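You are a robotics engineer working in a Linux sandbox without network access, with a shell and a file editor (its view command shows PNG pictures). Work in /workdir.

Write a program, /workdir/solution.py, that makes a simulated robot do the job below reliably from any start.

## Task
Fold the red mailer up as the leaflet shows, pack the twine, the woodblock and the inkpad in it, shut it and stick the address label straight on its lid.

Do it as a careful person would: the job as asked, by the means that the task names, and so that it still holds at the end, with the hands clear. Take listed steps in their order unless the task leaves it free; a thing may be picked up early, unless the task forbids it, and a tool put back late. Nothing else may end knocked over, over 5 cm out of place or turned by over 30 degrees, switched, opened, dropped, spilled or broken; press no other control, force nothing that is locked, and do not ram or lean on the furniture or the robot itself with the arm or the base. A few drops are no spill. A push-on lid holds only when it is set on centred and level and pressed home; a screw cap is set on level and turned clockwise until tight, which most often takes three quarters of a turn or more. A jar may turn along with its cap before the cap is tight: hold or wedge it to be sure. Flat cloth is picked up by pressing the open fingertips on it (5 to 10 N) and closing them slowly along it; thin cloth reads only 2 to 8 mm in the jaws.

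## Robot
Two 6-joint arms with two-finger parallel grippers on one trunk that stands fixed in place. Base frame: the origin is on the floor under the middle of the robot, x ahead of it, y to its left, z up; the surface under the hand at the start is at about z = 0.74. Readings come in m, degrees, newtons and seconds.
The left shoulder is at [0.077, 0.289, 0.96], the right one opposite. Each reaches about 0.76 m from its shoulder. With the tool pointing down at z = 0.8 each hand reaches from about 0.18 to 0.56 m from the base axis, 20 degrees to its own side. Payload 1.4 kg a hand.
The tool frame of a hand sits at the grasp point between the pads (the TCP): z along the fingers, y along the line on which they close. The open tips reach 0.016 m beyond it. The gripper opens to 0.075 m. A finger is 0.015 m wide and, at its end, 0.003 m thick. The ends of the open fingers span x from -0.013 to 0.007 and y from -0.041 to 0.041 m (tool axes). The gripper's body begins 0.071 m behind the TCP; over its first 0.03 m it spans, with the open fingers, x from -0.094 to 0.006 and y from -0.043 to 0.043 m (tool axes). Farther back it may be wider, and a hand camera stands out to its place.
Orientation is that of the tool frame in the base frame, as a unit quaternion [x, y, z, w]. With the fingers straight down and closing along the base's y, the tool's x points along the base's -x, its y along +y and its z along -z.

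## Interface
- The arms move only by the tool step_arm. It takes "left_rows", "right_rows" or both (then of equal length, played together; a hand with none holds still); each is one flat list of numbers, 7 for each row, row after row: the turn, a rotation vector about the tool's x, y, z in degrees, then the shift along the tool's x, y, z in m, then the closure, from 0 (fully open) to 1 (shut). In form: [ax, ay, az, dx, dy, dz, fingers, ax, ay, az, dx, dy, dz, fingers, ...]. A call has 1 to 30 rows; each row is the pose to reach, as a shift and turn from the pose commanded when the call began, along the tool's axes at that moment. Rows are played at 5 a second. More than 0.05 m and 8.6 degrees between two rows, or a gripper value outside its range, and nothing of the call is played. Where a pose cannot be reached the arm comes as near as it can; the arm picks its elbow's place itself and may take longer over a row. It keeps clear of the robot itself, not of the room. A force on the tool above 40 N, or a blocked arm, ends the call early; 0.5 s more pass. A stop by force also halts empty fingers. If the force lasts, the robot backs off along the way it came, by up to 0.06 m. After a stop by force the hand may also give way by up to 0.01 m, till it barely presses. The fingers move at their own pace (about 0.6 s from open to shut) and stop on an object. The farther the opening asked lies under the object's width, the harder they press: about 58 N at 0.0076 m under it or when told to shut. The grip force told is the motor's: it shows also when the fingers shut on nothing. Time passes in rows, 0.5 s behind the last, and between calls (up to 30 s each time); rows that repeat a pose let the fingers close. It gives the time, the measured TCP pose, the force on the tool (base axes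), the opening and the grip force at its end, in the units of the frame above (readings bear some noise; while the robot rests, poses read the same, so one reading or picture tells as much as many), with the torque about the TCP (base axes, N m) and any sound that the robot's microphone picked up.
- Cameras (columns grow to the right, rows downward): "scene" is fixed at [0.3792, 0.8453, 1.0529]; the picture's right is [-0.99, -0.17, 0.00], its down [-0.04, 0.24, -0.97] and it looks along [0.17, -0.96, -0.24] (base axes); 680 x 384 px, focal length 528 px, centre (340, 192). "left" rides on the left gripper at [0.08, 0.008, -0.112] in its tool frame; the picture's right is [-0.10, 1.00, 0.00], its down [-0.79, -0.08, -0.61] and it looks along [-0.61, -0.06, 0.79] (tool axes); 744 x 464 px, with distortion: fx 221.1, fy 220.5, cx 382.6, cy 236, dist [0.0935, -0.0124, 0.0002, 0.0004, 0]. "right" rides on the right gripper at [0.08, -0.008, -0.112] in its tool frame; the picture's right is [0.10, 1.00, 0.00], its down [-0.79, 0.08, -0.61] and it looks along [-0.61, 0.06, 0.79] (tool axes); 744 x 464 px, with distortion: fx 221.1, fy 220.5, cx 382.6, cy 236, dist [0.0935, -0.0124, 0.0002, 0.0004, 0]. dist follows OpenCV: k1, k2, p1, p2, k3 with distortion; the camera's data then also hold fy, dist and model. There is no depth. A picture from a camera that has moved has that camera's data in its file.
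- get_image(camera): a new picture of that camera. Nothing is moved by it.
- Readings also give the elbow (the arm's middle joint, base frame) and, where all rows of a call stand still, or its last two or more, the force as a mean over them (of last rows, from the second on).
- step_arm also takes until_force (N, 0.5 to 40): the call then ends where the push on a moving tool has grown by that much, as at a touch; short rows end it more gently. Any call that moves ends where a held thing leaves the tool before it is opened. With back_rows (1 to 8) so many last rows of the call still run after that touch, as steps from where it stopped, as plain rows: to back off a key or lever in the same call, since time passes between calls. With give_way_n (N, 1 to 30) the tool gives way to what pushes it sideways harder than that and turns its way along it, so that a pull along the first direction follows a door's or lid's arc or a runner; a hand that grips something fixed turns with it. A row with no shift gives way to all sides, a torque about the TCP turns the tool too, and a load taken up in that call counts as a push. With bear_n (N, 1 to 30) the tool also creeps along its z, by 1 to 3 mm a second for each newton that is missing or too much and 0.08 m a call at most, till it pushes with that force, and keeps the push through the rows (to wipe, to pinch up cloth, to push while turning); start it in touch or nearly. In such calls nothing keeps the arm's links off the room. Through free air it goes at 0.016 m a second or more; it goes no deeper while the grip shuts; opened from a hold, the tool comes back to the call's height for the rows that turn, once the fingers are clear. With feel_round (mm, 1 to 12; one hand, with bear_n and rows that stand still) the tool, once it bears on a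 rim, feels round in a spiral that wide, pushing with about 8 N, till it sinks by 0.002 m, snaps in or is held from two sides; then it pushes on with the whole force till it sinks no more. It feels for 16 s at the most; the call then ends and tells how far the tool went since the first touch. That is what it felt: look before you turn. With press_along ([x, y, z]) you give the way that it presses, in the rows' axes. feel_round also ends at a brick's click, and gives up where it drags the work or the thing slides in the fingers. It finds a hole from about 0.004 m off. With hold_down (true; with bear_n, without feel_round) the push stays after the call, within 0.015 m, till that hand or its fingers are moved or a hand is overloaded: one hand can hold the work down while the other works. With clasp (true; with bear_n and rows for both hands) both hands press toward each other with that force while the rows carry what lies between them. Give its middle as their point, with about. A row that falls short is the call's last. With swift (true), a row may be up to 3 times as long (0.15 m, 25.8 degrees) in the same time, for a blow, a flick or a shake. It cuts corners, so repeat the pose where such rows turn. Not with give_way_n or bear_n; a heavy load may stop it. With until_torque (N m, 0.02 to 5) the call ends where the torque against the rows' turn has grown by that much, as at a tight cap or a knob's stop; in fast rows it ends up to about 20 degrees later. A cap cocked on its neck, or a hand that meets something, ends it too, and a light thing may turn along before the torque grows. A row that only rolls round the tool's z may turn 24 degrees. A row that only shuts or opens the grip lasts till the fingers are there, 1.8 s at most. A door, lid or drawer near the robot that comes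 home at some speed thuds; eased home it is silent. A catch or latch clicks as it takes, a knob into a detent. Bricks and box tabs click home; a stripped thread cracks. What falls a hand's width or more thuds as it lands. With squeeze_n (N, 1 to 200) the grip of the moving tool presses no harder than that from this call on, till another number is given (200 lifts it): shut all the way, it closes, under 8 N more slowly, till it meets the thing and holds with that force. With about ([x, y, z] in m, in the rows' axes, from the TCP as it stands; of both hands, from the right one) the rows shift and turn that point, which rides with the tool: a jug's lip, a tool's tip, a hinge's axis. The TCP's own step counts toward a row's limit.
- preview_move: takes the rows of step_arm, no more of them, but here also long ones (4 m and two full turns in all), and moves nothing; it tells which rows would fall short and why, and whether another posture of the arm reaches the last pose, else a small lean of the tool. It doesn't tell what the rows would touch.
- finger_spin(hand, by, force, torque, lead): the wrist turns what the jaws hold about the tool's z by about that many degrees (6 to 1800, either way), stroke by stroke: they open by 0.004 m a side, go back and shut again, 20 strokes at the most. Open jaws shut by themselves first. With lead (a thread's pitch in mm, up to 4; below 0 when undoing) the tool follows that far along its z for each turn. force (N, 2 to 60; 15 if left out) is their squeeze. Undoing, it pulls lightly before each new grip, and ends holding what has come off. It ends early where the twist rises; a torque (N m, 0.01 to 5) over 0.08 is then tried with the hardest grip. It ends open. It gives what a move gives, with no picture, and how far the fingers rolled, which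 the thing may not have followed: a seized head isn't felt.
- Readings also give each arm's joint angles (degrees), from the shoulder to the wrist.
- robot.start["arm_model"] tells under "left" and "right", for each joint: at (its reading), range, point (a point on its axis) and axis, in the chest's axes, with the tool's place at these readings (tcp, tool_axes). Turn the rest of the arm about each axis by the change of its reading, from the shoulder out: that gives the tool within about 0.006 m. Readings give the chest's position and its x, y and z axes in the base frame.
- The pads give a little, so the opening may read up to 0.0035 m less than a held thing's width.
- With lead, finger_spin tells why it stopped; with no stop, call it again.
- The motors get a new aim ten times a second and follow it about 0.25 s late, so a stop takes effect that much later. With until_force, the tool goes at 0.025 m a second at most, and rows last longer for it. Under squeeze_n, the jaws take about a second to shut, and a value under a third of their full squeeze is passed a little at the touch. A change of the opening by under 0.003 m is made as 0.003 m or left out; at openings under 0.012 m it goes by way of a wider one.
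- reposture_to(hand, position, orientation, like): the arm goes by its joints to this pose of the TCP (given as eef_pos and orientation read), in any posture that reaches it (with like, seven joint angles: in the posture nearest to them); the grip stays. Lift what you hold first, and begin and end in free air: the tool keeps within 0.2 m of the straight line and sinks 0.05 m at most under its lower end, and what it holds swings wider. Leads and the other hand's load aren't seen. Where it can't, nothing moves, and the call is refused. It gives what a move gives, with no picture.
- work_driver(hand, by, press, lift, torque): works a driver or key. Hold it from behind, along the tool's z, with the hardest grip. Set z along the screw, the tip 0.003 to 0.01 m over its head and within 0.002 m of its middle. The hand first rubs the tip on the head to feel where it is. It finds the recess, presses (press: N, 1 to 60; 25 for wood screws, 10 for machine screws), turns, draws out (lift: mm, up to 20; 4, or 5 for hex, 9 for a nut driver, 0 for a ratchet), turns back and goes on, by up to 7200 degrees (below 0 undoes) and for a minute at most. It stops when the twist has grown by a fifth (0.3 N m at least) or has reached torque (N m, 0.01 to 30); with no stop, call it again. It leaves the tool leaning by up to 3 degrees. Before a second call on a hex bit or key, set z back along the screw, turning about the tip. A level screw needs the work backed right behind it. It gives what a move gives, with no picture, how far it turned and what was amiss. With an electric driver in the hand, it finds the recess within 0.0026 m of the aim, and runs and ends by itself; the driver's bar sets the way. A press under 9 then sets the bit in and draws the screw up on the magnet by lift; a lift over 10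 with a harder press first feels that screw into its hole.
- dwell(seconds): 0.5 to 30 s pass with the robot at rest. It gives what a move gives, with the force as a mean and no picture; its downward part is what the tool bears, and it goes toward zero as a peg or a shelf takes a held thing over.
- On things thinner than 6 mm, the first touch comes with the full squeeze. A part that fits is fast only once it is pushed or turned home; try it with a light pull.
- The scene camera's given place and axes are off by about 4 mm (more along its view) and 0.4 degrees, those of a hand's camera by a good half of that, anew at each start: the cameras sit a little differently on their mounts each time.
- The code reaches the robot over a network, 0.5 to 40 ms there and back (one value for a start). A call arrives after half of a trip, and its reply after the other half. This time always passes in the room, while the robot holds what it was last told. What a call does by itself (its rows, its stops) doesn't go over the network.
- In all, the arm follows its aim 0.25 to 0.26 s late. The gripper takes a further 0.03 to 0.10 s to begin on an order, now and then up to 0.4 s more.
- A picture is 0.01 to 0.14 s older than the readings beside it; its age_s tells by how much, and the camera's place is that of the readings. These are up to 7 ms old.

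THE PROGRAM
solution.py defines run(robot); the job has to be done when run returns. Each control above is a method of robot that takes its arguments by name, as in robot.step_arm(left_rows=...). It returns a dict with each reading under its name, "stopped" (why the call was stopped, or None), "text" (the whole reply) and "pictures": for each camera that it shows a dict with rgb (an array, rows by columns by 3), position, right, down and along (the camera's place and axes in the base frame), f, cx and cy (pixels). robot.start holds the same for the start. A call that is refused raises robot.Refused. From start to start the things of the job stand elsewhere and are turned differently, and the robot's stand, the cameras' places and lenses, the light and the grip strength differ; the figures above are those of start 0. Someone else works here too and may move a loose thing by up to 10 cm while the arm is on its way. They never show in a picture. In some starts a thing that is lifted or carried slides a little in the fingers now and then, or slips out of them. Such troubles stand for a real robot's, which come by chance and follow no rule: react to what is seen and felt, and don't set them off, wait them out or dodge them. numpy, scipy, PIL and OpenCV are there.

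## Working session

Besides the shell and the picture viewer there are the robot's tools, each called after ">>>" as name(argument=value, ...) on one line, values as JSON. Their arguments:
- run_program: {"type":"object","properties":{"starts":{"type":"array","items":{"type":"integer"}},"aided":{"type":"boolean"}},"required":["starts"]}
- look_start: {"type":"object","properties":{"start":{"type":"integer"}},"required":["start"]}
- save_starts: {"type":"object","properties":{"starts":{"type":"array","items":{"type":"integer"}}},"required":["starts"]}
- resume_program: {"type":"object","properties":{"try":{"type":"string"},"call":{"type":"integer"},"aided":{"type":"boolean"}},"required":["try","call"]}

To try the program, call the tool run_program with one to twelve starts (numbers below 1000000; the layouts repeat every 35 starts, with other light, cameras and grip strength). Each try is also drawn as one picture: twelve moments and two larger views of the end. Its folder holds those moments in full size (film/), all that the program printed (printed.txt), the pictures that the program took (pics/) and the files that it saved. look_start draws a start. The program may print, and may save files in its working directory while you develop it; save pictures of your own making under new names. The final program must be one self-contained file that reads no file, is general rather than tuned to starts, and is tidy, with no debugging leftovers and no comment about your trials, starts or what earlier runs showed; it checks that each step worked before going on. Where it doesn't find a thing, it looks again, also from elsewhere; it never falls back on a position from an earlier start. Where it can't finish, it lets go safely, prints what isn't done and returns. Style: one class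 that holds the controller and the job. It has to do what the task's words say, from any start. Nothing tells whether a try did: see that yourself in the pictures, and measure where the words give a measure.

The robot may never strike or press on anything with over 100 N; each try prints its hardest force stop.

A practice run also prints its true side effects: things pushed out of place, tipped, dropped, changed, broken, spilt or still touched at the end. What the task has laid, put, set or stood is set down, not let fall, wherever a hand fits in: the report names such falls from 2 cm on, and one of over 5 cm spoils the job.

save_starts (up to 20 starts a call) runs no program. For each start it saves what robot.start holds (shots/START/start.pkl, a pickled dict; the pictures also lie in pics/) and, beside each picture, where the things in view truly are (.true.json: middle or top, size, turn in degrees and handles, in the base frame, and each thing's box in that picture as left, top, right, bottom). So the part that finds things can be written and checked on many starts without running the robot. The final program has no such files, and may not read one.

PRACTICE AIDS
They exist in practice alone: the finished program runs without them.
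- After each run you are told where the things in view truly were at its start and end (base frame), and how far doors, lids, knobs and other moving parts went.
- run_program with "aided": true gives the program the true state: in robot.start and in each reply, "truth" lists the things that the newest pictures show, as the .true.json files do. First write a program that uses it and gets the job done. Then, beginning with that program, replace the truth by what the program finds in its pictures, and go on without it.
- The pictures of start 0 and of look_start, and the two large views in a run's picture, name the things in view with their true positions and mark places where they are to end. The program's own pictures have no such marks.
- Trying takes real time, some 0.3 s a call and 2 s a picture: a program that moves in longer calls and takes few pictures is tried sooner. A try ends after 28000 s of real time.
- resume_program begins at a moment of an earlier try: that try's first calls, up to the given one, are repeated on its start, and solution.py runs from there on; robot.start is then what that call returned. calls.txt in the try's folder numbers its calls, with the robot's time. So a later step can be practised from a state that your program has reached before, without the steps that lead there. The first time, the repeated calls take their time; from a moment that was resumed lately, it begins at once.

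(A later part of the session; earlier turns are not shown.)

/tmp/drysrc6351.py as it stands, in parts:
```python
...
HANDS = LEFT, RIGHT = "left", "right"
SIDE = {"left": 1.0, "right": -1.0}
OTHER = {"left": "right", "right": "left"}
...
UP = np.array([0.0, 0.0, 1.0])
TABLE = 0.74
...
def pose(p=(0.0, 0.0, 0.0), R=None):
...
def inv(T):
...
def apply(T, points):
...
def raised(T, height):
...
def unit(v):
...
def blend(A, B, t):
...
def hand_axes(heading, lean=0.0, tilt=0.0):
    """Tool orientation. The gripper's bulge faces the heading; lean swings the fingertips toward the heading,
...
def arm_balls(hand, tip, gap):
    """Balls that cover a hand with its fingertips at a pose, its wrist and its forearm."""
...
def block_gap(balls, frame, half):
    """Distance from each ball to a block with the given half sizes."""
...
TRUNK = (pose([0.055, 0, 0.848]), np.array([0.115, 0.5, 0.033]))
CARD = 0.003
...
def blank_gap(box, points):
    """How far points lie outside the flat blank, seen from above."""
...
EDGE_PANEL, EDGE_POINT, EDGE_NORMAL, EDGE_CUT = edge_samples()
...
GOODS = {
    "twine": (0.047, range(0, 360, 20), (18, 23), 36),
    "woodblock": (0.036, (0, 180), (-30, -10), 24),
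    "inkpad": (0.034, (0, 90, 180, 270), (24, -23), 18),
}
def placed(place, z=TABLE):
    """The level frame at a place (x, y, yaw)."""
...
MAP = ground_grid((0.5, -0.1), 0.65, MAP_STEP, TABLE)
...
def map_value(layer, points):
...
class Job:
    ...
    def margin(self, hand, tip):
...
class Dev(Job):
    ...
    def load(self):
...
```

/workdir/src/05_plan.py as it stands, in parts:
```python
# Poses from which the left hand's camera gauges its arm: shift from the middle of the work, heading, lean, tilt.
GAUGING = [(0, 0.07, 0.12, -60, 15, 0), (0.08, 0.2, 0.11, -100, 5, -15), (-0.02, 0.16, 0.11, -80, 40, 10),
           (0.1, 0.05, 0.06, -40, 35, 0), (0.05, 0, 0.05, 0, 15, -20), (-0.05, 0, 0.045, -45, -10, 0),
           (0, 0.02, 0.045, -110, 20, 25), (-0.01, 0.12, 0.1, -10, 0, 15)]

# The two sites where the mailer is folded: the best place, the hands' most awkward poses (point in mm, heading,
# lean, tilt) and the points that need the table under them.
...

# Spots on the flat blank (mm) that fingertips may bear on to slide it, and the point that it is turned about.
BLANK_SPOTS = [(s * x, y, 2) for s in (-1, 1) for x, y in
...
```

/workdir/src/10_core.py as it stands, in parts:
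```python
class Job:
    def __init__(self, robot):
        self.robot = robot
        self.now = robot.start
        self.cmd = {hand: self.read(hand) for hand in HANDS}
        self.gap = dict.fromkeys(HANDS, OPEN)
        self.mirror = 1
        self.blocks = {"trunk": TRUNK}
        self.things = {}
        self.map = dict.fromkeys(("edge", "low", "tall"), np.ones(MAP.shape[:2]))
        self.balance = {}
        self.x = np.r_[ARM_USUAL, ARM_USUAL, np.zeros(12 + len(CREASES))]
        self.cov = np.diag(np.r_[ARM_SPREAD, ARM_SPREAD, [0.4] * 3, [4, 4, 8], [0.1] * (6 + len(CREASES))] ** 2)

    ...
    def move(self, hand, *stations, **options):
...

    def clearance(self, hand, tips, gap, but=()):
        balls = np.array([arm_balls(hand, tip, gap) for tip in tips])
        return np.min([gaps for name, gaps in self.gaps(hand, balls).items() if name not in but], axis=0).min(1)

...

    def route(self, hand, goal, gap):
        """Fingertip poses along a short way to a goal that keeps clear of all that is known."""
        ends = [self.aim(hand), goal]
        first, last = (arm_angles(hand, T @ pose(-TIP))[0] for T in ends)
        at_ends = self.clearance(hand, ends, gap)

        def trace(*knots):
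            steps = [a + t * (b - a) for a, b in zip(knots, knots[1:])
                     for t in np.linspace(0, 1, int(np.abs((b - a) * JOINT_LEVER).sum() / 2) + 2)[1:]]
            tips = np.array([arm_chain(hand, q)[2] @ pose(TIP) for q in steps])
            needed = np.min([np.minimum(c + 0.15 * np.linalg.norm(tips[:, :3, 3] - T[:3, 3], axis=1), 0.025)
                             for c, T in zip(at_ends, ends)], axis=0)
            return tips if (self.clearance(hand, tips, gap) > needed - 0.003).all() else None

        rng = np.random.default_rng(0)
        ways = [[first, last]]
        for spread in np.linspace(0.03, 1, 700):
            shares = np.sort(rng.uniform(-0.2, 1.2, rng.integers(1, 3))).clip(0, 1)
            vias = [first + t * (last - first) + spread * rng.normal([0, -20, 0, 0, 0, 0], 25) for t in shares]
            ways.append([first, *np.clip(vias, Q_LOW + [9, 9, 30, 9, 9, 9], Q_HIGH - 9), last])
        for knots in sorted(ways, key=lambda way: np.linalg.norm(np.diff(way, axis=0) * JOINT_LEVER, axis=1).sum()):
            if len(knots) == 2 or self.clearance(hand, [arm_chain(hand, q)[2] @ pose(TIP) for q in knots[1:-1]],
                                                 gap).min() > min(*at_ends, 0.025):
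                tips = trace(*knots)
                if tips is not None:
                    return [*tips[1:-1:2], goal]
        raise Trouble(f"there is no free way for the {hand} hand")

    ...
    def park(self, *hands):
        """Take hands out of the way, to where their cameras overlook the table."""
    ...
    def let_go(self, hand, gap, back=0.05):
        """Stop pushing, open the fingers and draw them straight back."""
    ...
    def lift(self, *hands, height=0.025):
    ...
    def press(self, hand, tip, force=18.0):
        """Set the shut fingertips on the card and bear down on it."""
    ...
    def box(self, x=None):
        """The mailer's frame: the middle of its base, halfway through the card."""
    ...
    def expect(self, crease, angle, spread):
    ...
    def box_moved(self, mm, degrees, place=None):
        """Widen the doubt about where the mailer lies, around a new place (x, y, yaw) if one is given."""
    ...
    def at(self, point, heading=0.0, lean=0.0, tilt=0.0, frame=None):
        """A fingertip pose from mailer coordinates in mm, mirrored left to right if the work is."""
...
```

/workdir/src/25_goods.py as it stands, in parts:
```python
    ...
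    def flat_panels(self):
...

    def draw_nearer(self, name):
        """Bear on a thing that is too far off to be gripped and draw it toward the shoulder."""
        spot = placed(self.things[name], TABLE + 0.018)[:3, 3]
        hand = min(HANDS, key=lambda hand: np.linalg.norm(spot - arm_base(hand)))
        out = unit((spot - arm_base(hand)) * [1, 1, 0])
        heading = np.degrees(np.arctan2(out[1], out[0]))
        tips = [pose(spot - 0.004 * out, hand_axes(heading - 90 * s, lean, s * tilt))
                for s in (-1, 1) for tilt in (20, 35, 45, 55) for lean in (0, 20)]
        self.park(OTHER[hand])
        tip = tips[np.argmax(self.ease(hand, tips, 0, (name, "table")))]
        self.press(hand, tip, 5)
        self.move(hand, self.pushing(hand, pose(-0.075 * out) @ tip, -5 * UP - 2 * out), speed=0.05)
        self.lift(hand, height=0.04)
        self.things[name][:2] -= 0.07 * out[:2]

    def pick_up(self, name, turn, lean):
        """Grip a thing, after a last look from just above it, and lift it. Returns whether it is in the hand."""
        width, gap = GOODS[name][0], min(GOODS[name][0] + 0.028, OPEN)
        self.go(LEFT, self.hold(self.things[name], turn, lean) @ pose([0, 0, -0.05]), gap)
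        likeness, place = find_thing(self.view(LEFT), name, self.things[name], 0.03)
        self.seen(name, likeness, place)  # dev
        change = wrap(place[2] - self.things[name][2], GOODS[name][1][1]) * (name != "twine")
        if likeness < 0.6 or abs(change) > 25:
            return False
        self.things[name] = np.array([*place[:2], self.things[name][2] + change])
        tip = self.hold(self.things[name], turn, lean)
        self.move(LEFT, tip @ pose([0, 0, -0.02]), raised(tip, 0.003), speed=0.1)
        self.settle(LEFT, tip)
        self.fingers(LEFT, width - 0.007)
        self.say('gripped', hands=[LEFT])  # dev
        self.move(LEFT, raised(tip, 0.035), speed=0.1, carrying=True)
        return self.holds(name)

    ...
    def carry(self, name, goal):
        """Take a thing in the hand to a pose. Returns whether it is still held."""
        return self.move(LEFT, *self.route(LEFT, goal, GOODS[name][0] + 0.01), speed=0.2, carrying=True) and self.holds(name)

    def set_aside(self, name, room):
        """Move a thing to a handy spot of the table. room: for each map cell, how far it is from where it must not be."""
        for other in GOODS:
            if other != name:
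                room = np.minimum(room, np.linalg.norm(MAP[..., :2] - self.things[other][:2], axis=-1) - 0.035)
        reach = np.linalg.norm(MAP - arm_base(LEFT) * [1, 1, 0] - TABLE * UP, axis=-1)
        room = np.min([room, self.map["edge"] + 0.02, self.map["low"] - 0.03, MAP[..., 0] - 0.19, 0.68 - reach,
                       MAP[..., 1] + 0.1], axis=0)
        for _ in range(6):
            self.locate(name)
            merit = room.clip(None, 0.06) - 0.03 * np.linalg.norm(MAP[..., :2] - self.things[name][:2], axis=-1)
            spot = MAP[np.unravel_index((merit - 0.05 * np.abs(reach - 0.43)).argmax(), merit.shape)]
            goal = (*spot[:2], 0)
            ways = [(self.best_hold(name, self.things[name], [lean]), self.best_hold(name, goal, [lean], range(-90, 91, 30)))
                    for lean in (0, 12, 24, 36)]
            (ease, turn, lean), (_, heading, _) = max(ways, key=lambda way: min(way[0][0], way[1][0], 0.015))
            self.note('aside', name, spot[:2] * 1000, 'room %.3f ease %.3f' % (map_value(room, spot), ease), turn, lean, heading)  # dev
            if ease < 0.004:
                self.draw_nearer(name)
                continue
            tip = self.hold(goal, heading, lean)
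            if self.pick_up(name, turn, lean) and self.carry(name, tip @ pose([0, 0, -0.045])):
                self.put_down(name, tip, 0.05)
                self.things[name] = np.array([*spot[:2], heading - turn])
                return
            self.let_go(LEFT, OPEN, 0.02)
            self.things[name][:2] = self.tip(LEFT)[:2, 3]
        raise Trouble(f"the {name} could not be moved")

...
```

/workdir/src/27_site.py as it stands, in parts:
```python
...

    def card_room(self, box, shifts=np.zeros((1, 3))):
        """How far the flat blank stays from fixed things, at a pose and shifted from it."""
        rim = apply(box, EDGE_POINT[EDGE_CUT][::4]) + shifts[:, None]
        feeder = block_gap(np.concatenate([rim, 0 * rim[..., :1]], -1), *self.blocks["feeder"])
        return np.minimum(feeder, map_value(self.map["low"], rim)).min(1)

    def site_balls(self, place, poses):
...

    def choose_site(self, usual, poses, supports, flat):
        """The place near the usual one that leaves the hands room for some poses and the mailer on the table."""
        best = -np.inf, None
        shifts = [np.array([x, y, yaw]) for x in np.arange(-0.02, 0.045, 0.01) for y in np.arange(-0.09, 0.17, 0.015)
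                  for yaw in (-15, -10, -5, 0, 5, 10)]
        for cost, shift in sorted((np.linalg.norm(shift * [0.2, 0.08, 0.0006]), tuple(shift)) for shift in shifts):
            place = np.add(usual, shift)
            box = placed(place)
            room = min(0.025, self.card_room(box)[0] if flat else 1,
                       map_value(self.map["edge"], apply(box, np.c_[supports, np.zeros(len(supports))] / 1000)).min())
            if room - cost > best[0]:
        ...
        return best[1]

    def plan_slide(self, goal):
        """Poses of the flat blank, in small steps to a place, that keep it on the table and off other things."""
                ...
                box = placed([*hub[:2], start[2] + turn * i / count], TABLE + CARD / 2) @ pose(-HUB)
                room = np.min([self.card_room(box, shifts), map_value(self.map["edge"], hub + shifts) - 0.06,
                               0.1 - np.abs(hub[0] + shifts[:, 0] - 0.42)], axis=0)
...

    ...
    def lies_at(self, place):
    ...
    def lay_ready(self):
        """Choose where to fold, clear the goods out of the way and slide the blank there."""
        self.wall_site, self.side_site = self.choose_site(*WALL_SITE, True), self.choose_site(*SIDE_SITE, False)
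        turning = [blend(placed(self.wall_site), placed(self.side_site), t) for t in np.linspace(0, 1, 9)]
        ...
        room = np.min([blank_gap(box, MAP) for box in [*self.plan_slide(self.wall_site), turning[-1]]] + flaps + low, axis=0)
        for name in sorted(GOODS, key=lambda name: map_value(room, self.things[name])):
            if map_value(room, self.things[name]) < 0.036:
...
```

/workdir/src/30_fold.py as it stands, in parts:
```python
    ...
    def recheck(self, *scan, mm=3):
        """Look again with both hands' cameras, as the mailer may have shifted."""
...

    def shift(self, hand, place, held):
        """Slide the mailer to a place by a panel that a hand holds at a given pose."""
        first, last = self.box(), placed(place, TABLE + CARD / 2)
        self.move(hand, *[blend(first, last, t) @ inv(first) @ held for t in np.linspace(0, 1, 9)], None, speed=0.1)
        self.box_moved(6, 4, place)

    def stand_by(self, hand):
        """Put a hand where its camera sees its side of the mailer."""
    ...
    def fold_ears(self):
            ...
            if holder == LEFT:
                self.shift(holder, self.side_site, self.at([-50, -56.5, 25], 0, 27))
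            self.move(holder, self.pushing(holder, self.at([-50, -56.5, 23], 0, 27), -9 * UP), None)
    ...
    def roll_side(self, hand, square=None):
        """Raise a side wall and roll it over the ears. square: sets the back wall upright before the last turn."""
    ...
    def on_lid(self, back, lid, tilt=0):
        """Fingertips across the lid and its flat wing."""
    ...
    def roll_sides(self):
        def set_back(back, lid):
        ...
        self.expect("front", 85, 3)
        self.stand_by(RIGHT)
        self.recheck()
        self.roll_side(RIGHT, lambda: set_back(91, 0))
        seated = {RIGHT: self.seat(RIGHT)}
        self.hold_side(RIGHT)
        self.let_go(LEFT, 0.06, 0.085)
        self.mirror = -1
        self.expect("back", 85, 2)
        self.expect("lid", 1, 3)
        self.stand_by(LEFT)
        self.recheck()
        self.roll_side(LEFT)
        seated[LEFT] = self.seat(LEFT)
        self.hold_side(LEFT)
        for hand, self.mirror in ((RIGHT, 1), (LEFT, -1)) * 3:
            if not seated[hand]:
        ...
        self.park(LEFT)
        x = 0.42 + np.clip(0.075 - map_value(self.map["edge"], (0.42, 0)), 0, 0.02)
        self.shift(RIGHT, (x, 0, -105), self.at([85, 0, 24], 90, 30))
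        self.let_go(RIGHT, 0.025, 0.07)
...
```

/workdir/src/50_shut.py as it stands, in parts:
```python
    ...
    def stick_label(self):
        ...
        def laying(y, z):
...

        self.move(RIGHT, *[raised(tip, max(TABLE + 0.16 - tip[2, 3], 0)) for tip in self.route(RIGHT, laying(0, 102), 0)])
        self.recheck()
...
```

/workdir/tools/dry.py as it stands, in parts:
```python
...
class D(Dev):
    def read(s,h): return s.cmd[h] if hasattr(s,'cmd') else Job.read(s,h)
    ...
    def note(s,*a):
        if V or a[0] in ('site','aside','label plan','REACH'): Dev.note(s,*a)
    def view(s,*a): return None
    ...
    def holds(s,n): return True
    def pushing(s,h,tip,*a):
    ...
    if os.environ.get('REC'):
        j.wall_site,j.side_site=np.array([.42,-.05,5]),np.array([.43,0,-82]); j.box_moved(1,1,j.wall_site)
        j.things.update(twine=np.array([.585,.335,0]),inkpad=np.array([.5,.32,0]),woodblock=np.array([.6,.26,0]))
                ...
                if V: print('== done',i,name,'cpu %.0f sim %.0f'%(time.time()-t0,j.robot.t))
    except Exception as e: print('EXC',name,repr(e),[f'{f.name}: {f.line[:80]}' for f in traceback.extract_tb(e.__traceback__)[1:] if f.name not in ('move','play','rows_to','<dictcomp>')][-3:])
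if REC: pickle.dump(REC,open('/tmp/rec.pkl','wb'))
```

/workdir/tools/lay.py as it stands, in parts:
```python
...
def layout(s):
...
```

```bash
cd /workdir && python3 - <<'EOF'
s=open('src/05_plan.py').read()
a=s.index("# The two sites");b=s.index("# Spots on the flat")
s=s[:a]+'''# The sites where the mailer is worked on: the best place, the hands' most awkward poses there (point in mm,
# heading, lean, tilt), the outline that lies on the table and the points that need the table under them.
EAR_POSES = [((125, -85, 28), 135, 25, 15), ((87, -19, 31), 135, 25, 15), ((115, 115, 25), 100, 45, 39)]
FLAT = EDGE_POINT[EDGE_CUT][::4]
FLAPS = FLAT[np.abs(FLAT[:, 1]) < 0.058]
CORNERS = [(-88, -50), (88, -50), (-88, 56), (88, 56)]
SITES = {
    "walls": ((0.43, -0.03, 6),
              {RIGHT: [((30, -135, 8), 0, 0, 45), ((-22, -135, 8), 0, 0, 45), ((30, -76, 8), 0, 12, -21)],
               LEFT: [((0, 288, 8), 0, 0, -48), ((0, 25, 197), 0, 16, -10), ((0, 228, 167), 0, 0, -40),
                      ((0, 15, 25), 0, 0, -15), ((-69, -59, 62), 0, 27, -2)]},
              FLAT, [(30, -125), (-22, -125), (-35, 282), (0, 285), (-70, -56), (-70, 56)]),
    "ears": ((0.44, -0.015, -80),
             {RIGHT: EAR_POSES,
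              LEFT: [((-x, y, z), 180 - heading, lean, -tilt) for (x, y, z), heading, lean, tilt in EAR_POSES]
              + [((-117, 103, 150), 0, 60, -14)]}, FLAPS, CORNERS),
    RIGHT: ((0.44, -0.015, -80), {RIGHT: [((228, -25, 8), 90, 10, 45)], LEFT: [((-132, 60, 165), 0, 60, 0)]},
            FLAPS, CORNERS),
    LEFT: ((0.43, -0.04, -85), {RIGHT: [((85, 0, 6), 90, 30, 0)], LEFT: [((-228, -25, 8), 90, 10, -45)]},
           FLAPS.clip(None, 0.09), CORNERS),
    "lid": ((0.42, 0.0, -105), {RIGHT: [((132, 72, 165), 180, 60, 0), ((0, -35, 90), 180, 25, -20)],
                                LEFT: [((-135, 70, 135), 0, 60, 0), ((24, -55, 102), 90, 18, 0),
                                       ((18, -36, 88), 90, 36, 0), ((24, -28, 10), 90, 18, 0)]},
            FLAPS.clip(-0.09, 0.09), CORNERS),
}

'''+s[b:]
open('src/05_plan.py','w').write(s)

s=open('src/27_site.py').read()
s=s.replace('''    def card_room(self, box, shifts=np.zeros((1, 3))):
        """How far the flat blank stays from fixed things, at a pose and shifted from it."""
        rim = apply(box, EDGE_POINT[EDGE_CUT][::4]) + shifts[:, None]''','''    def card_room(self, box, outline, shifts=np.zeros((1, 3))):
        """How far an outline of the mailer stays from fixed things, at a pose and shifted from it."""
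        rim = apply(box, outline) + shifts[:, None]''')
s=s.replace("def choose_site(self, usual, poses, supports, flat):","def choose_site(self, usual, poses, outline, supports):")
s=s.replace("self.card_room(box)[0] if flat else 1,","self.card_room(box, outline)[0],")
s=s.replace("self.card_room(box, shifts)","self.card_room(box, FLAT, shifts)")
a=s.index("        self.wall_site, self.side_site =");b=s.index("        for name in sorted(GOODS")
s=s[:a]+'''        self.sites = {name: self.choose_site(*site) for name, site in SITES.items()}
        boxes = [placed(place) for place in self.sites.values()]
        boxes = [blend(a, b, t) for a, b in zip(boxes, boxes[1:-1]) for t in np.linspace(0, 1, 7)]
        flaps = [np.linalg.norm((np.abs(apply(inv(box), MAP)[..., :2]) - [0.212, 0.06]).clip(0), axis=-1) for box in boxes]
        balls = np.concatenate([self.site_balls(self.sites[name], site[1]) for name, site in SITES.items()]).reshape(-1, 4)
        low = [np.linalg.norm(MAP[..., :2] - (x, y), axis=-1) - r for x, y, z, r in balls if z - r < TABLE + 0.026]
        room = np.min([blank_gap(box, MAP) for box in self.plan_slide(self.sites["walls"])] + flaps + low, axis=0)
'''+s[b:]
s=s.replace("self.wall_site",'self.sites["walls"]')
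open('src/27_site.py','w').write(s)

s=open('src/30_fold.py').read()
s=s.replace('''    def shift(self, hand, place, held):
        """Slide the mailer to a place by a panel that a hand holds at a given pose."""
        first, last = self.box(), placed(place, TABLE + CARD / 2)
        self.move(hand, *[blend(first, last, t) @ inv(first) @ held for t in np.linspace(0, 1, 9)], None, speed=0.1)
        self.box_moved(6, 4, place)
''','''    def shift(self, hand, site, held):
        """Slide the mailer to a site by a panel that a hand holds at a given pose."""
        if not self.lies_at(self.sites[site]):
            first, last = self.box(), placed(self.sites[site], TABLE + CARD / 2)
            self.move(hand, *[blend(first, last, t) @ inv(first) @ held for t in np.linspace(0, 1, 9)], None, speed=0.1)
            self.box_moved(6, 4, self.sites[site])
''')
s=s.replace("self.shift(holder, self.side_site,",'self.shift(holder, "ears",')
s=s.replace('''        x = 0.42 + np.clip(0.075 - map_value(self.map["edge"], (0.42, 0)), 0, 0.02)
        self.shift(RIGHT, (x, 0, -105), self.at''','''        self.shift(RIGHT, "lid", self.at''')
s=s.replace('''        self.stand_by(RIGHT)
        self.recheck()
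        self.roll_side(RIGHT''','''        self.stand_by(RIGHT)
        self.recheck()
        self.mirror = -1
        self.shift(LEFT, RIGHT, self.on_lid(86, -3))
        set_back(86, -3)
        self.recheck(mm=6)
        self.roll_side(RIGHT''')
s=s.replace('''        self.let_go(LEFT, 0.06, 0.085)
        self.mirror = -1
        self.expect("back", 85, 2)
        self.expect("lid", 1, 3)
        self.stand_by(LEFT)
        self.recheck()
''','''        self.let_go(LEFT, 0.06, 0.085)
        self.expect("back", 85, 2)
        self.expect("lid", 1, 3)
        self.park(LEFT)
        self.shift(RIGHT, LEFT, self.at([85, 0, 24], 90, 30))
        self.move(RIGHT, self.pushing(RIGHT, self.at([85, 0, 22], 90, 30), -8 * UP), None)
        self.mirror = -1
        self.stand_by(LEFT)
        self.recheck(mm=6)
''')
open('src/30_fold.py','w').write(s)

s=open('src/10_core.py').read()
s=s.replace("        self.things = {}\n","        self.things, self.sites = {}, {}\n")
s=s.replace('''    def clearance(self, hand, tips, gap, but=()):
        balls = np.array([arm_balls(hand, tip, gap) for tip in tips])
''','''    def clearance(self, hand, tips, gap, but=(), load=(-0.03, 0.0)):
        """For each pose, the arm's least distance from an obstacle. load: how far ahead a held ball is, its radius."""
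        balls = np.array([[*arm_balls(hand, tip, gap), [*apply(tip, [0, 0, load[0]]), load[1]]] for tip in tips])
''')
s=s.replace("def route(self, hand, goal, gap):","def route(self, hand, goal, gap, **options):")
s=s.replace("self.clearance(hand, ends, gap)","self.clearance(hand, ends, gap, **options)").replace("(self.clearance(hand, tips, gap) >","(self.clearance(hand, tips, gap, **options) >").replace("gap).min() > min(*at_ends","gap, **options).min() > min(*at_ends")
open('src/10_core.py','w').write(s)

s=open('src/25_goods.py').read()
s=s.replace('''        return self.move(LEFT, *self.route(LEFT, goal, GOODS[name][0] + 0.01), speed=0.2, carrying=True) and self.holds(name)''','''        way = self.route(LEFT, goal, GOODS[name][0], but=[name], load=(-0.01, 0.028))
        return self.move(LEFT, *way, speed=0.2, carrying=True) and self.holds(name)''')
a=s.index("    def draw_nearer");b=s.index("    def pick_up")
s=s[:a]+'''    def drag(self, name):
        """Bear on a thing that cannot be gripped where it lies and draw it toward where the left hand works best."""
        spot = placed(self.things[name], TABLE + 0.018)[:3, 3]
        way = unit((np.array([0.4, 0.22, 0]) - spot) * [1, 1, 0])
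        tips = [pose(spot + 0.004 * way, hand_axes(heading, lean, tilt))
                for heading in range(-150, 151, 30) for tilt in (-50, -35, 0, 35, 50) for lean in (-15, 10)]
        ease = {hand: np.minimum(*(self.ease(hand, [pose(far * way) @ tip for tip in tips], 0,
                                             (name, "table", "arm", *self.flat_panels())) for far in (0, 0.08)))
                for hand in HANDS}
        hand = max(HANDS, key=lambda hand: ease[hand].max())
        tip = tips[np.argmax(ease[hand].clip(None, 0.03) - [0.02 * tip[2, 2] for tip in tips])]
        self.park(OTHER[hand])
        self.press(hand, tip, 5)
        self.move(hand, self.pushing(hand, pose(0.07 * way) @ tip, 2 * way - 5 * UP), speed=0.05)
        self.lift(hand, height=0.04)
        self.things[name][:2] += 0.065 * way[:2]
        self.park(RIGHT)

'''+s[b:]
s=s.replace("self.draw_nearer(name)","self.drag(name)")
s=s.replace("merit = room.clip(None, 0.06)","merit = room.clip(None, 0.052)").replace("0.05 * np.abs(reach - 0.43)","0.15 * (np.abs(reach - 0.38) - 0.1).clip(0)")
open('src/25_goods.py','w').write(s)

s=open('src/50_shut.py').read()
s=s.replace("self.move(RIGHT, *[raised(tip, max(TABLE + 0.16 - tip[2, 3], 0)) for tip in self.route(RIGHT, laying(0, 102), 0)])","self.move(RIGHT, *self.route(RIGHT, laying(0, 102), 0, load=(0.04, 0.05)))")
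open('src/50_shut.py','w').write(s)
s=open('tools/dry.py').read()
s=s.replace("j.wall_site,j.side_site=np.array([.42,-.05,5]),np.array([.43,0,-82]); j.box_moved(1,1,j.wall_site)","j.sites={k:np.array(v[0]) for k,v in SITES.items()}; j.box_moved(1,1,j.sites['walls'])")
s=s.replace("""        if V or a[0] in ('site','aside','label plan','REACH'): Dev.note(s,*a)""","""        if V or a[0]=='REACH' or a[0]=='site' and float(a[2])<.012 or a[0]=='label plan' and a[1][0]<.012: Dev.note(s,*a)
        elif a[0]=='aside': print(a[1][0]+('' if float(a[3].split()[1])>.04 else '(room%s)'%a[3].split()[1])+('' if float(a[3].split()[3])>.004 else '-drag'))""")
s=s.replace("[f'{f.name}: {f.line[:80]}' for f in traceback.extract_tb(e.__traceback__)[1:] if f.name not in ('move','play','rows_to','<dictcomp>')][-3:])","[f'{f.name}: {f.line[:80 if V else 0]}' for f in traceback.extract_tb(e.__traceback__)[1:] if f.name not in ('move','play','rows_to','<dictcomp>')][-3:])")
open('tools/dry.py','w').write(s)
open('tools/dryall.sh','w').write('''cd /workdir; (python3 tools/dry.py 1 99 $(seq 0 17) > /tmp/d1.txt 2>&1 &  python3 tools/dry.py 1 99 $(seq 18 34) > /tmp/d2.txt 2>&1; wait); cat /tmp/d1.txt /tmp/d2.txt | sed 's/  */ /g; s/np.float64//; s/\\[[0-9]*\\] //; s/array//; s/\\(\\.[0-9][0-9][0-9]\\)[0-9]*/\\1/g' | tr '\\n' ' ' | sed 's/## layout/\\n/g' | cut -c1-420\n''')
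EOF
V=1 python3 tools/dry.py 1 99 25 2>&1 | sed 's/  */ /g' | grep -v "'tuck"; time bash tools/dryall.sh
```

```text
## layout 25
[8] site [430 0 6] 0.023
[8] site [440 -15 -80] 0.025
[8] site [440 75 -75] 0.016
[8] site [430 -40 -85] 0.025
[8] site [420 -15 -100] 0.022
[11] aside twine [335 325] room 0.052 ease 0.059 120 0 90
== done 1 lay the blank ready cpu 4 sim 56
== done 2 loosen the front wall cpu 1 sim 80
== done 3 raise the back wall cpu 1 sim 123
== done 4 raise the front wall cpu 4 sim 147
== done 5 fold the ears in cpu 2 sim 225
[286] seated {'right': True, 'left': True}
== done 6 roll the side walls cpu 2 sim 297
[303] pack twine ease 0.067 100
== done 7 pack the twine cpu 1 sim 320
[324] pack woodblock ease 0.009 0
== done 8 pack the woodblock cpu 1 sim 338
[342] pack inkpad ease 0.121 90
== done 9 pack the inkpad cpu 1 sim 358
 CLOSE[378] l {'left wing': -9} m25 fold_wings<<module>
== done 10 fold the wings cpu 2 sim 390
[390] grip [-55 -1 74] [1 -0 1]
 CLOSE[397] l {} m4 tuck_in<<module>
 CLOSE[403] l {} m4 tuck_in<<module>
== done 11 shut the lid cpu 0 sim 415
[424] label plan (np.float64(0.017300000000000003), (0, 0, 45), array([0, 0, -65]))
[450] pinch [0 -33 3]
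== done 12 stick the label on cpu 4 sim 489

 0 w 
 1 t w i 
 2 i w-drag w-drag w 
 3 w t i 
 4 i label plan ((-0.029), (180, 0, 22), ([0, -0, -100])) 
 5 i t w 
 6 i w 
 7 w t-drag t i 
 8 t i-drag i-drag i 
 9 i t-drag t w-drag w 
 10 w t i 
 11 w i 
 12 t i w 
 13 w i t 
 14 t i w 
 15 i w-drag w-drag w 
 16 w i 
 17 w t i i i i i i EXC pack the inkpad Trouble('the inkpad could not be packed') ['<lambda>: ', 'pack: '] 
 18 t w 
 19 t w-drag w 
 20 i t w label plan ((-0.027), (180, -60, 45), ([0, 0, -65])) REACH right [57 84 14 106 155 -17] -20.678 rows_to<stick_label<<m EXC stick the label on Trouble('the right arm cannot reach that far') ['stick_label: '] 
 21 w t 
 22 w i 
 23 t w i 
 24 site [450 0 11] 0.001 site [440 30 -80] 0.011 w t i 
 25 t 
 26 site [410 60 16] -0.001 site [420 0 -95] 0.002 i t-drag t 
 27 i w 
 28 i w t 
 29 i t 
 30 w i 
 31 w i 
 32 i w 
 33 site [410 -105 6] -0.024 t(room0.015) i(room0.011) w(room0.009) t-drag t REACH left [9 56 138 -88 29 89] -0.378 rows_to<tuck_in<<modul EXC shut the lid Trouble('the left arm cannot reach that far') ['tuck_in: '] 
 34 t i w 
real	7m7.241s
user	13m24.768s
sys	0m2.903s
```

```bash
cd /workdir && python3 - <<'EOF'
s=open('src/05_plan.py').read()
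s=s.replace("((18, -36, 88), 90, 36, 0), ((24, -28, 10), 90, 18, 0)]","((18, -36, 88), 90, 36, 0), ((24, -28, 10), 90, 18, 0), ((-55, -15, 76), 180, -60, -72)]")
open('src/05_plan.py','w').write(s)
EOF
cat exp/all.py; python3 build.py exp/all.py; cat tools/summ.py | head -20
```

```text
def experiment(j): j.chain()
import json,pickle
import numpy as np
P={}
for s in range(35):
    T={}
    for c in ['scene','right','left']:
        d=json.load(open(f'shots/{s}/pics/000_{c}.true.json'))
        for t in d['things']: T[t['name']]=t
    st=pickle.load(open(f'shots/{s}/start.pkl','rb'))
    f=lambda n: '%s %5.2f %5.2f %4d'%(n[:3],*T[n]['centre'][:2],T[n]['yaw']) if n in T else n+' none'
    print('%2d'%s,'|'.join(f(n) for n in ['red mailer','twine','woodblock','inkpad','address label']),T['red mailer']['centre'][2],T['red mailer']['size'],np.round(st['pictures']['scene']['position'],2))
    m=T['red mailer']; a=np.radians(m['yaw']); R=np.array([[np.cos(a),np.sin(a)],[-np.sin(a),np.cos(a)]]); c=np.array(m['centre'][:2])
    for n,t in T.items():
        if 'moves' in t:
            P.setdefault(n,[]).append(np.r_[R@(t['centre'][:2]-c),R@(t['pivot'][:2]-c),R@t['axis'][:2],R@(t['handles'][0][:2]-c) if 'handles' in t else [0,0],t['now'],t['shut_open'],t['centre'][2],t['pivot'][2]])
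np.set_printoptions(precision=4,suppress=True,linewidth=200)
for n in sorted(P): print(n,len(P[n]),np.mean(P[n],0),np.max(np.array(P[n])[:,8]))
```

>>> run_program(starts=[25,18,0], aided=true)

```text
start 25: the program ran to its end; ended at 12 s after 10 calls; force stops 0; side effects: none; picture: runs/050_start25/film.png
truly, at the start (base frame, m): red mailer middle [0.436, 0.001, 0.741], turned -109.0 degrees; twine middle [0.38, 0.253, 0.749], turned -106.0 degrees; red mailer inside top [0.44, 0.0, 0.743], turned -109.0 degrees; woodblock middle [0.511, 0.273, 0.749], turned 9.0 degrees; inkpad middle [0.488, 0.34, 0.749], turned -96.0 degrees; address label middle [0.412, -0.366, 0.815], turned -74.0 degrees; red mailer right front ear middle [0.322, -0.076, 0.741], turned to -0.0 degrees (shut 90.0, open 0.0); red mailer right outer wall middle [0.399, -0.111, 0.741], turned to -0.0 degrees (shut 90.0, open 0.0); red mailer right wall top middle [0.389, -0.141, 0.741], turned to 0.0 degrees (shut 90.0, open 0.0); red mailer front wall middle [0.355, 0.028, 0.741], turned to 0.0 degrees (shut 90.0, open 0.0); red mailer right inner wall middle [0.379, -0.171, 0.741], turned to 0.0 degrees (shut 90.0, open 0.0); red mailer right back ear middle [0.481, -0.13, 0.741], turned to 0.0 degrees (shut 90.0, open 0.0); red mailer back wall middle [0.517, -0.026, 0.741], turned to -0.0 degrees (shut 90.0, open 0.0); red mailer left front ear middle [0.391, 0.132, 0.741], turned to -0.0 degrees (shut 90.0, open 0.0); red mailer left outer wall middle [0.474, 0.112, 0.741], turned to -0.0 degrees (shut 90.0, open 0.0); red mailer right lid wing middle [0.567, -0.146, 0.741], turned to 0.0 degrees (shut 90.0, open 0.0)
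truly, at the end (base frame, m): red mailer middle [0.436, 0.001, 0.741], turned -109.0 degrees; twine middle [0.38, 0.253, 0.749], turned -106.0 degrees; red mailer inside top [0.44, 0.0, 0.743], turned -109.0 degrees; woodblock middle [0.511, 0.273, 0.749], turned 9.0 degrees; address label middle [0.412, -0.366, 0.815], turned -74.0 degrees; red mailer front wall middle [0.355, 0.028, 0.741], turned to 0.0 degrees (shut 90.0, open 0.0); red mailer left front ear middle [0.391, 0.132, 0.741], turned to -0.0 degrees (shut 90.0, open 0.0); red mailer left outer wall middle [0.474, 0.112, 0.741], turned to -0.0 degrees (shut 90.0, open 0.0); red mailer left wall top middle [0.484, 0.143, 0.741], turned to 0.0 degrees (shut 90.0, open 0.0); red mailer right front ear middle [0.322, -0.076, 0.741], turned to -0.0 degrees (shut 90.0, open 0.0); red mailer left inner wall middle [0.494, 0.173, 0.741], turned to 0.0 degrees (shut 90.0, open 0.0); red mailer back wall middle [0.517, -0.026, 0.741], turned to -0.0 degrees (shut 90.0, open 0.0); red mailer right outer wall middle [0.399, -0.111, 0.741], turned to -0.0 degrees (shut 90.0, open 0.0); red mailer left back ear middle [0.551, 0.078, 0.741], turned to 0.0 degrees (shut 90.0, open 0.0); label feeder middle [0.453, -0.354, 0.777], turned -74.0 degrees; red mailer right wall top middle [0.389, -0.141, 0.741], turned to 0.0 degrees (shut 90.0, open 0.0)
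truly, parts that move: red mailer right front ear turns from 90 (shut) to 0 (open) degrees: -0 at the start, -0 to -0 on the way, -0 at the end; red mailer right outer wall turns from 90 (shut) to 0 (open) degrees: -0 at the start, -0 to -0 on the way, -0 at the end; red mailer right wall top turns from 90 (shut) to 0 (open) degrees: 0 at the start, 0 to 0 on the way, 0 at the end; red mailer front wall turns from 90 (shut) to 0 (open) degrees: 0 at the start, 0 to 0 on the way, 0 at the end; red mailer right inner wall turns from 90 (shut) to 0 (open) degrees: 0 at the start, 0 to 0 on the way, 0 at the end; red mailer right back ear turns from 90 (shut) to 0 (open) degrees: 0 at the start, 0 to 0 on the way, 0 at the end; red mailer back wall turns from 90 (shut) to 0 (open) degrees: -0 at the start, -0 to -0 on the way, -0 at the end; red mailer left front ear turns from 90 (shut) to 0 (open) degrees: -0 at the start, -0 to -0 on the way, -0 at the end

start 18: the program ran to its end; ended at 11 s after 10 calls; force stops 0; side effects: none; picture: runs/050_start18/film.png
truly, at the start (base frame, m): red mailer middle [0.412, -0.105, 0.741], turned -5.0 degrees; twine middle [0.256, 0.166, 0.749], turned -22.0 degrees; red mailer inside top [0.412, -0.101, 0.743], turned -5.0 degrees; woodblock middle [0.309, 0.249, 0.749], turned 77.0 degrees; inkpad middle [0.532, 0.226, 0.749], turned -88.0 degrees; address label middle [0.517, -0.427, 0.815], turned -65.0 degrees; red mailer left lid wing middle [0.328, 0.073, 0.741], turned to 0.0 degrees (shut 90.0, open 0.0); red mailer left front ear middle [0.296, -0.18, 0.741], turned to -0.0 degrees (shut 90.0, open 0.0); red mailer front wall middle [0.405, -0.19, 0.741], turned to 0.0 degrees (shut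 90.0, open 0.0); red mailer lid middle [0.425, 0.064, 0.741], turned to -0.0 degrees (shut 90.0, open 0.0); red mailer left back ear middle [0.309, -0.012, 0.741], turned to 0.0 degrees (shut 90.0, open 0.0); red mailer left outer wall middle [0.295, -0.095, 0.741], turned to -0.0 degrees (shut 90.0, open 0.0); red mailer tuck flap middle [0.432, 0.144, 0.741], turned to -0.0 degrees (shut 90.0, open 0.0); red mailer left wall top middle [0.262, -0.093, 0.741], turned to 0.0 degrees (shut 90.0, open 0.0); red mailer left inner wall middle [0.231, -0.09, 0.741], turned to 0.0 degrees (shut 90.0, open 0.0); red mailer back wall middle [0.419, -0.019, 0.741], turned to -0.0 degrees (shut 90.0, open 0.0)
truly, at the end (base frame, m): red mailer middle [0.412, -0.105, 0.741], turned -5.0 degrees; twine middle [0.256, 0.166, 0.749], turned -22.0 degrees; red mailer inside top [0.412, -0.101, 0.743], turned -5.0 degrees; woodblock middle [0.309, 0.249, 0.749], turned 77.0 degrees; inkpad middle [0.532, 0.226, 0.749], turned -88.0 degrees; address label middle [0.517, -0.427, 0.815], turned -65.0 degrees; red mailer back wall middle [0.419, -0.019, 0.741], turned to -0.0 degrees (shut 90.0, open 0.0); red mailer left back ear middle [0.309, -0.012, 0.741], turned to 0.0 degrees (shut 90.0, open 0.0); red mailer lid middle [0.425, 0.064, 0.741], turned to -0.0 degrees (shut 90.0, open 0.0); red mailer left lid wing middle [0.328, 0.073, 0.741], turned to 0.0 degrees (shut 90.0, open 0.0); red mailer left outer wall middle [0.295, -0.095, 0.741], turned to -0.0 degrees (shut 90.0, open 0.0); red mailer left wall top middle [0.262, -0.093, 0.741], turned to 0.0 degrees (shut 90.0, open 0.0); red mailer right back ear middle [0.528, -0.03, 0.741], turned to 0.0 degrees (shut 90.0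, open 0.0); red mailer right lid wing middle [0.524, 0.057, 0.741], turned to 0.0 degrees (shut 90.0, open 0.0); red mailer tuck flap middle [0.432, 0.144, 0.741], turned to -0.0 degrees (shut 90.0, open 0.0); red mailer left inner wall middle [0.231, -0.09, 0.741], turned to 0.0 degrees (shut 90.0, open 0.0)
truly, parts that move: red mailer left lid wing turns from 90 (shut) to 0 (open) degrees: 0 at the start, 0 to 0 on the way, 0 at the end; red mailer left front ear turns from 90 (shut) to 0 (open) degrees: -0 at the start, -0 to -0 on the way, -0 at the end; red mailer front wall turns from 90 (shut) to 0 (open) degrees: 0 at the start, 0 to 0 on the way, 0 at the end; red mailer lid turns from 90 (shut) to 0 (open) degrees: -0 at the start, -0 to -0 on the way, -0 at the end; red mailer left back ear turns from 90 (shut) to 0 (open) degrees: 0 at the start, 0 to 0 on the way, 0 at the end; red mailer left outer wall turns from 90 (shut) to 0 (open) degrees: -0 at the start, -0 to -0 on the way, -0 at the end; red mailer tuck flap turns from 90 (shut) to 0 (open) degrees: -0 at the start, -0 to -0 on the way, -0 at the end; red mailer left wall top turns from 90 (shut) to 0 (open) degrees: 0 at the start, 0 to 0 on the way, 0 at the end

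start 0: the program ran to its end; ended at 12 s after 10 calls; force stops 0; side effects: none; picture: runs/050_start0/film.png
truly, at the start (base frame, m): red mailer middle [0.474, -0.103, 0.741], turned -37.0 degrees; twine middle [0.672, 0.295, 0.749], turned 90.0 degrees; red mailer inside top [0.477, -0.1, 0.743], turned -37.0 degrees; woodblock middle [0.413, 0.23, 0.749], turned 170.0 degrees; inkpad middle [0.558, 0.28, 0.749], turned 117.0 degrees; address label middle [0.399, -0.369, 0.815], turned -76.0 degrees; red mailer left inner wall middle [0.328, 0.005, 0.741], turned to 0.0 degrees (shut 90.0, open 0.0); red mailer left wall top middle [0.354, -0.014, 0.741], turned to 0.0 degrees (shut 90.0, open 0.0); red mailer left back ear middle [0.436, 0.03, 0.741], turned to 0.0 degrees (shut 90.0, open 0.0); red mailer left outer wall middle [0.38, -0.033, 0.741], turned to -0.0 degrees (shut 90.0, open 0.0); red mailer left lid wing middle [0.497, 0.092, 0.741], turned to 0.0 degrees (shut 90.0, open 0.0); red mailer left front ear middle [0.336, -0.106, 0.741], turned to -0.0 degrees (shut 90.0, open 0.0); red mailer front wall middle [0.423, -0.172, 0.741], turned to 0.0 degrees (shut 90.0, open 0.0); red mailer back wall middle [0.525, -0.035, 0.741], turned to -0.0 degrees (shut 90.0, open 0.0); red mailer lid middle [0.575, 0.033, 0.741], turned to -0.0 degrees (shut 90.0, open 0.0); label feeder middle [0.441, -0.358, 0.777], turned -76.0 degrees
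truly, at the end (base frame, m): red mailer middle [0.474, -0.103, 0.741], turned -37.0 degrees; twine middle [0.672, 0.295, 0.749], turned 90.0 degrees; red mailer inside top [0.477, -0.1, 0.743], turned -37.0 degrees; woodblock middle [0.413, 0.23, 0.749], turned 170.0 degrees; inkpad middle [0.558, 0.28, 0.749], turned 117.0 degrees; address label middle [0.399, -0.369, 0.815], turned -76.0 degrees; red mailer left outer wall middle [0.38, -0.033, 0.741], turned to -0.0 degrees (shut 90.0, open 0.0); red mailer left wall top middle [0.354, -0.014, 0.741], turned to 0.0 degrees (shut 90.0, open 0.0); red mailer left back ear middle [0.436, 0.03, 0.741], turned to 0.0 degrees (shut 90.0, open 0.0); red mailer left inner wall middle [0.328, 0.005, 0.741], turned to 0.0 degrees (shut 90.0, open 0.0); red mailer left front ear middle [0.336, -0.106, 0.741], turned to -0.0 degrees (shut 90.0, open 0.0); red mailer back wall middle [0.525, -0.035, 0.741], turned to -0.0 degrees (shut 90.0, open 0.0); red mailer left lid wing middle [0.497, 0.092, 0.741], turned to 0.0 degrees (shut 90.0, open 0.0); red mailer front wall middle [0.423, -0.172, 0.741], turned to 0.0 degrees (shut 90.0, open 0.0); red mailer lid middle [0.575, 0.033, 0.741], turned to -0.0 degrees (shut 90.0, open 0.0); label feeder middle [0.441, -0.358, 0.777], turned -76.0 degrees
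truly, parts that move: red mailer left inner wall turns from 90 (shut) to 0 (open) degrees: 0 at the start, 0 to 0 on the way, 0 at the end; red mailer left wall top turns from 90 (shut) to 0 (open) degrees: 0 at the start, 0 to 0 on the way, 0 at the end; red mailer left back ear turns from 90 (shut) to 0 (open) degrees: 0 at the start, 0 to 0 on the way, 0 at the end; red mailer left outer wall turns from 90 (shut) to 0 (open) degrees: -0 at the start, -0 to -0 on the way, -0 at the end; red mailer left lid wing turns from 90 (shut) to 0 (open) degrees: 0 at the start, 0 to 0 on the way, 0 at the end; red mailer left front ear turns from 90 (shut) to 0 (open) degrees: -0 at the start, -0 to -0 on the way, -0 at the end; red mailer front wall turns from 90 (shut) to 0 (open) degrees: 0 at the start, 0 to 0 on the way, 0 at the end; red mailer back wall turns from 90 (shut) to 0 (open) degrees: -0 at the start, -0 to -0 on the way, -0 at the end
```

```bash
cd /workdir && cat > tools/logs.sh <<'EOF'
#!/bin/bash
# logs.sh [tail lines] [run number]
cd /workdir; N=${2:-$(ls -d runs/* | sort | tail -1 | cut -c6-8)}
for R in runs/${N}_*; do echo "## $R"; tail -n ${1:-999} $R/log.txt | sed 's/  */ /g; s/\[ /[/g' | cut -c1-330; done
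EOF
chmod +x tools/logs.sh; tools/logs.sh
```

```text
## runs/050_start0
[0] ===== 0 find the things real 0
[11] REACH left [26 61 38 89 81 -73] -0.9012225618861294 rows_to<survey<chain<e
[11] EXC Trouble('the left arm cannot reach that far') ['experiment: def experiment(j): j.chain()', 'survey: self.move(hand, pose(middle + [x, side * y, z], hand_axes(si']
[11] END real 12: |box [474 -103 -37 0] 
 rel twi [-81 437 9] 127 t0 woo [-249 229 9] -153 t0 ink [-163 356 9] 154 t0 add [100 -258 75] -39 t0
## runs/050_start18
[0] ===== 0 find the things real 0
[11] REACH left [25 74 14 106 79 -75] -17.84919853099646 rows_to<survey<chain<e
[11] EXC Trouble('the left arm cannot reach that far') ['experiment: def experiment(j): j.chain()', 'survey: self.move(hand, pose(middle + [x, side * y, z], hand_axes(si']
[11] END real 13: |box [412 -105 -5 0] 
 rel twi [-179 256 9] -17 t0 woo [-133 344 9] 82 t0 ink [91 340 9] -83 t0 add [133 -312 75] -60 t0
## runs/050_start25
[0] ===== 0 find the things real 0
[11] REACH left [17 54 52 89 83 -85] -0.6738159968251693 rows_to<survey<chain<e
[11] EXC Trouble('the left arm cannot reach that far') ['experiment: def experiment(j): j.chain()', 'survey: self.move(hand, pose(middle + [x, side * y, z], hand_axes(si']
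[11] END real 14: |box [436 1 -109 0] 
 rel twi [-220 -135 9] 3 t0 woo [-282 -18 9] 118 t0 ink [-337 -61 9] 13 t0 add [355 97 75] 35 t0
```

```bash
cd /workdir && sed -i 's/(0.08, 0.2, 0.11, -100, 5, -15)/(0.05, 0.19, 0.1, -100, 15, -10)/' src/05_plan.py && cat > /tmp/dbg.py <<'EOF'
from tools.opt import *
from tools.lay import layout
W={}
for s in range(35):
    T=layout(s); pl=lambda k:np.array([*T[k]['centre'][:2],T[k]['yaw']])
    fe=(placed(pl('address label'), TABLE + 0.0375) @ pose([0, 0.031, 0]), np.array([0.06, 0.072, 0.038]))
    middle = np.array([0.385, np.clip(pl('red mailer')[1], -0.08, 0.06), TABLE])
    for h in HANDS:
        sd=SIDE[h]; P=[pose([0.29, 0.34 * sd, 0.94], hand_axes(-55 * sd, 15))]+[pose(middle + [x, sd * y, z], hand_axes(sd * a, l, sd * t)) for x,y,z,a,l,t in GAUGING]
        for i,(a,b) in enumerate(zip(P,P[1:])):
            for t in np.linspace(0,1,6):
                X=blend(a,b,t); B=arm_balls(h,X,0)
                for k,v in (('m',j.margin(h,X)),('tr',1000*block_gap(B,*TRUNK).min()),('fe',1000*block_gap(B,*fe).min())):
                    W[i,k]=min(W.get((i,k),(999,)),(round(v),s,h[0]))
for i in range(8): print(i,*[(k,W[i,k]) for k in('m','tr','fe')])
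EOF
python3 - < /tmp/dbg.py
```

```text
0 ('m', (22, 0, 'l')) ('tr', (127, 0, 'l')) ('fe', (78, 24, 'r'))
1 ('m', (17, 0, 'l')) ('tr', (157, 0, 'l')) ('fe', (25, 10, 'r'))
2 ('m', (17, 0, 'l')) ('tr', (133, 0, 'l')) ('fe', (25, 10, 'r'))
3 ('m', (36, 0, 'r')) ('tr', (133, 0, 'l')) ('fe', (36, 10, 'r'))
4 ('m', (50, 0, 'l')) ('tr', (125, 0, 'l')) ('fe', (39, 10, 'r'))
5 ('m', (-31, 0, 'l')) ('tr', (111, 0, 'l')) ('fe', (82, 10, 'l'))
6 ('m', (-31, 0, 'l')) ('tr', (111, 0, 'l')) ('fe', (40, 10, 'r'))
7 ('m', (11, 0, 'l')) ('tr', (105, 0, 'l')) ('fe', (40, 10, 'r'))
```

```bash
cd /workdir && sed -i 's/(-0.05, 0, 0.045, -45, -10, 0)/(-0.07, 0.06, 0.045, -30, -8, 0)/' src/05_plan.py && python3 - < /tmp/dbg.py | tail -3; python3 build.py exp/all.py
```

```text
5 ('m', (21, 0, 'l')) ('tr', (80, 0, 'l')) ('fe', (102, 10, 'r'))
6 ('m', (21, 0, 'l')) ('tr', (80, 0, 'l')) ('fe', (40, 10, 'r'))
7 ('m', (11, 0, 'l')) ('tr', (105, 0, 'l')) ('fe', (40, 10, 'r'))
```

>>> run_program(starts=[25], aided=true)

```text
start 25: the program ran to its end; ended at 586 s after 404 calls; force stops 9, the hardest at 56 N; side effects: kit box right side is still touched; kit box right inner is still touched; kit box left side is still touched; picture: runs/051_start25/film.png
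truly, at the start (base frame, m): red mailer middle [0.436, 0.001, 0.741], turned -109.0 degrees; twine middle [0.38, 0.253, 0.749], turned -106.0 degrees; red mailer inside top [0.44, 0.0, 0.743], turned -109.0 degrees; woodblock middle [0.511, 0.273, 0.749], turned 9.0 degrees; inkpad middle [0.488, 0.34, 0.749], turned -96.0 degrees; address label middle [0.412, -0.366, 0.815], turned -74.0 degrees; red mailer right front ear middle [0.322, -0.076, 0.741], turned to -0.0 degrees (shut 90.0, open 0.0); red mailer right outer wall middle [0.399, -0.111, 0.741], turned to -0.0 degrees (shut 90.0, open 0.0); red mailer right wall top middle [0.389, -0.141, 0.741], turned to 0.0 degrees (shut 90.0, open 0.0); red mailer front wall middle [0.355, 0.028, 0.741], turned to 0.0 degrees (shut 90.0, open 0.0); red mailer right inner wall middle [0.379, -0.171, 0.741], turned to 0.0 degrees (shut 90.0, open 0.0); red mailer right back ear middle [0.481, -0.13, 0.741], turned to 0.0 degrees (shut 90.0, open 0.0); red mailer back wall middle [0.517, -0.026, 0.741], turned to -0.0 degrees (shut 90.0, open 0.0); red mailer left front ear middle [0.391, 0.132, 0.741], turned to -0.0 degrees (shut 90.0, open 0.0); red mailer left outer wall middle [0.474, 0.112, 0.741], turned to -0.0 degrees (shut 90.0, open 0.0); red mailer right lid wing middle [0.567, -0.146, 0.741], turned to 0.0 degrees (shut 90.0, open 0.0)
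truly, at the end (base frame, m): red mailer middle [0.222, -0.314, 0.909], turned -36.0 degrees; woodblock middle [0.549, 0.28, 0.749], turned -90.0 degrees; inkpad middle [0.488, 0.34, 0.749], turned -96.0 degrees; address label middle [0.412, -0.366, 0.815], turned -74.0 degrees; red mailer right wall top middle [0.313, -0.33, 0.955], turned to 57.8 degrees (shut 90.0, open 0.0); red mailer right inner wall middle [0.301, -0.343, 0.935], turned to 121.6 degrees (shut 90.0, open 0.0); red mailer right outer wall middle [0.304, -0.349, 0.932], turned to 90.5 degrees (shut 90.0, open 0.0); red mailer right front ear middle [0.287, -0.367, 0.957], turned to 89.9 degrees (shut 90.0, open 0.0); red mailer right lid wing middle [0.361, -0.268, 0.96], turned to 59.0 degrees (shut 90.0, open 0.0); red mailer front wall middle [0.206, -0.334, 0.97], turned to 82.5 degrees (shut 90.0, open 0.0); red mailer back wall middle [0.26, -0.261, 0.89], turned to 81.7 degrees (shut 90.0, open 0.0); red mailer lid middle [0.296, -0.208, 0.944], turned to -0.2 degrees (shut 90.0, open 0.0); red mailer left back ear middle [0.18, -0.225, 0.906], turned to 87.5 degrees (shut 90.0, open 0.0); red mailer tuck flap middle [0.332, -0.157, 0.994], turned to -1.1 degrees (shut 90.0, open 0.0); red mailer left outer wall middle [0.143, -0.239, 0.923], turned to 49.8 degrees (shut 90.0, open 0.0); red mailer left inner wall middle [0.156, -0.202, 0.965], turned to 7.5 degrees (shut 90.0, open 0.0)
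truly, parts that move: red mailer right front ear turns from 90 (shut) to 0 (open) degrees: -0 at the start, -23.6 to 133.8 on the way, 89.9 at the end; red mailer right outer wall turns from 90 (shut) to 0 (open) degrees: -0 at the start, -0.1 to 96.4 on the way, 90.5 at the end; red mailer right wall top turns from 90 (shut) to 0 (open) degrees: 0 at the start, -0.2 to 60.6 on the way, 57.8 at the end; red mailer front wall turns from 90 (shut) to 0 (open) degrees: 0 at the start, 0 to 145 on the way, 82.5 at the end; red mailer right inner wall turns from 90 (shut) to 0 (open) degrees: 0 at the start, -1.6 to 125 on the way, 121.6 at the end; red mailer right back ear turns from 90 (shut) to 0 (open) degrees: 0 at the start, -22.2 to 172 on the way, 90 at the end; red mailer back wall turns from 90 (shut) to 0 (open) degrees: -0 at the start, -0.2 to 144.4 on the way, 81.7 at the end; red mailer left front ear turns from 90 (shut) to 0 (open) degrees: -0 at the start, -23.6 to 164.1 on the way, 92.6 at the end
```

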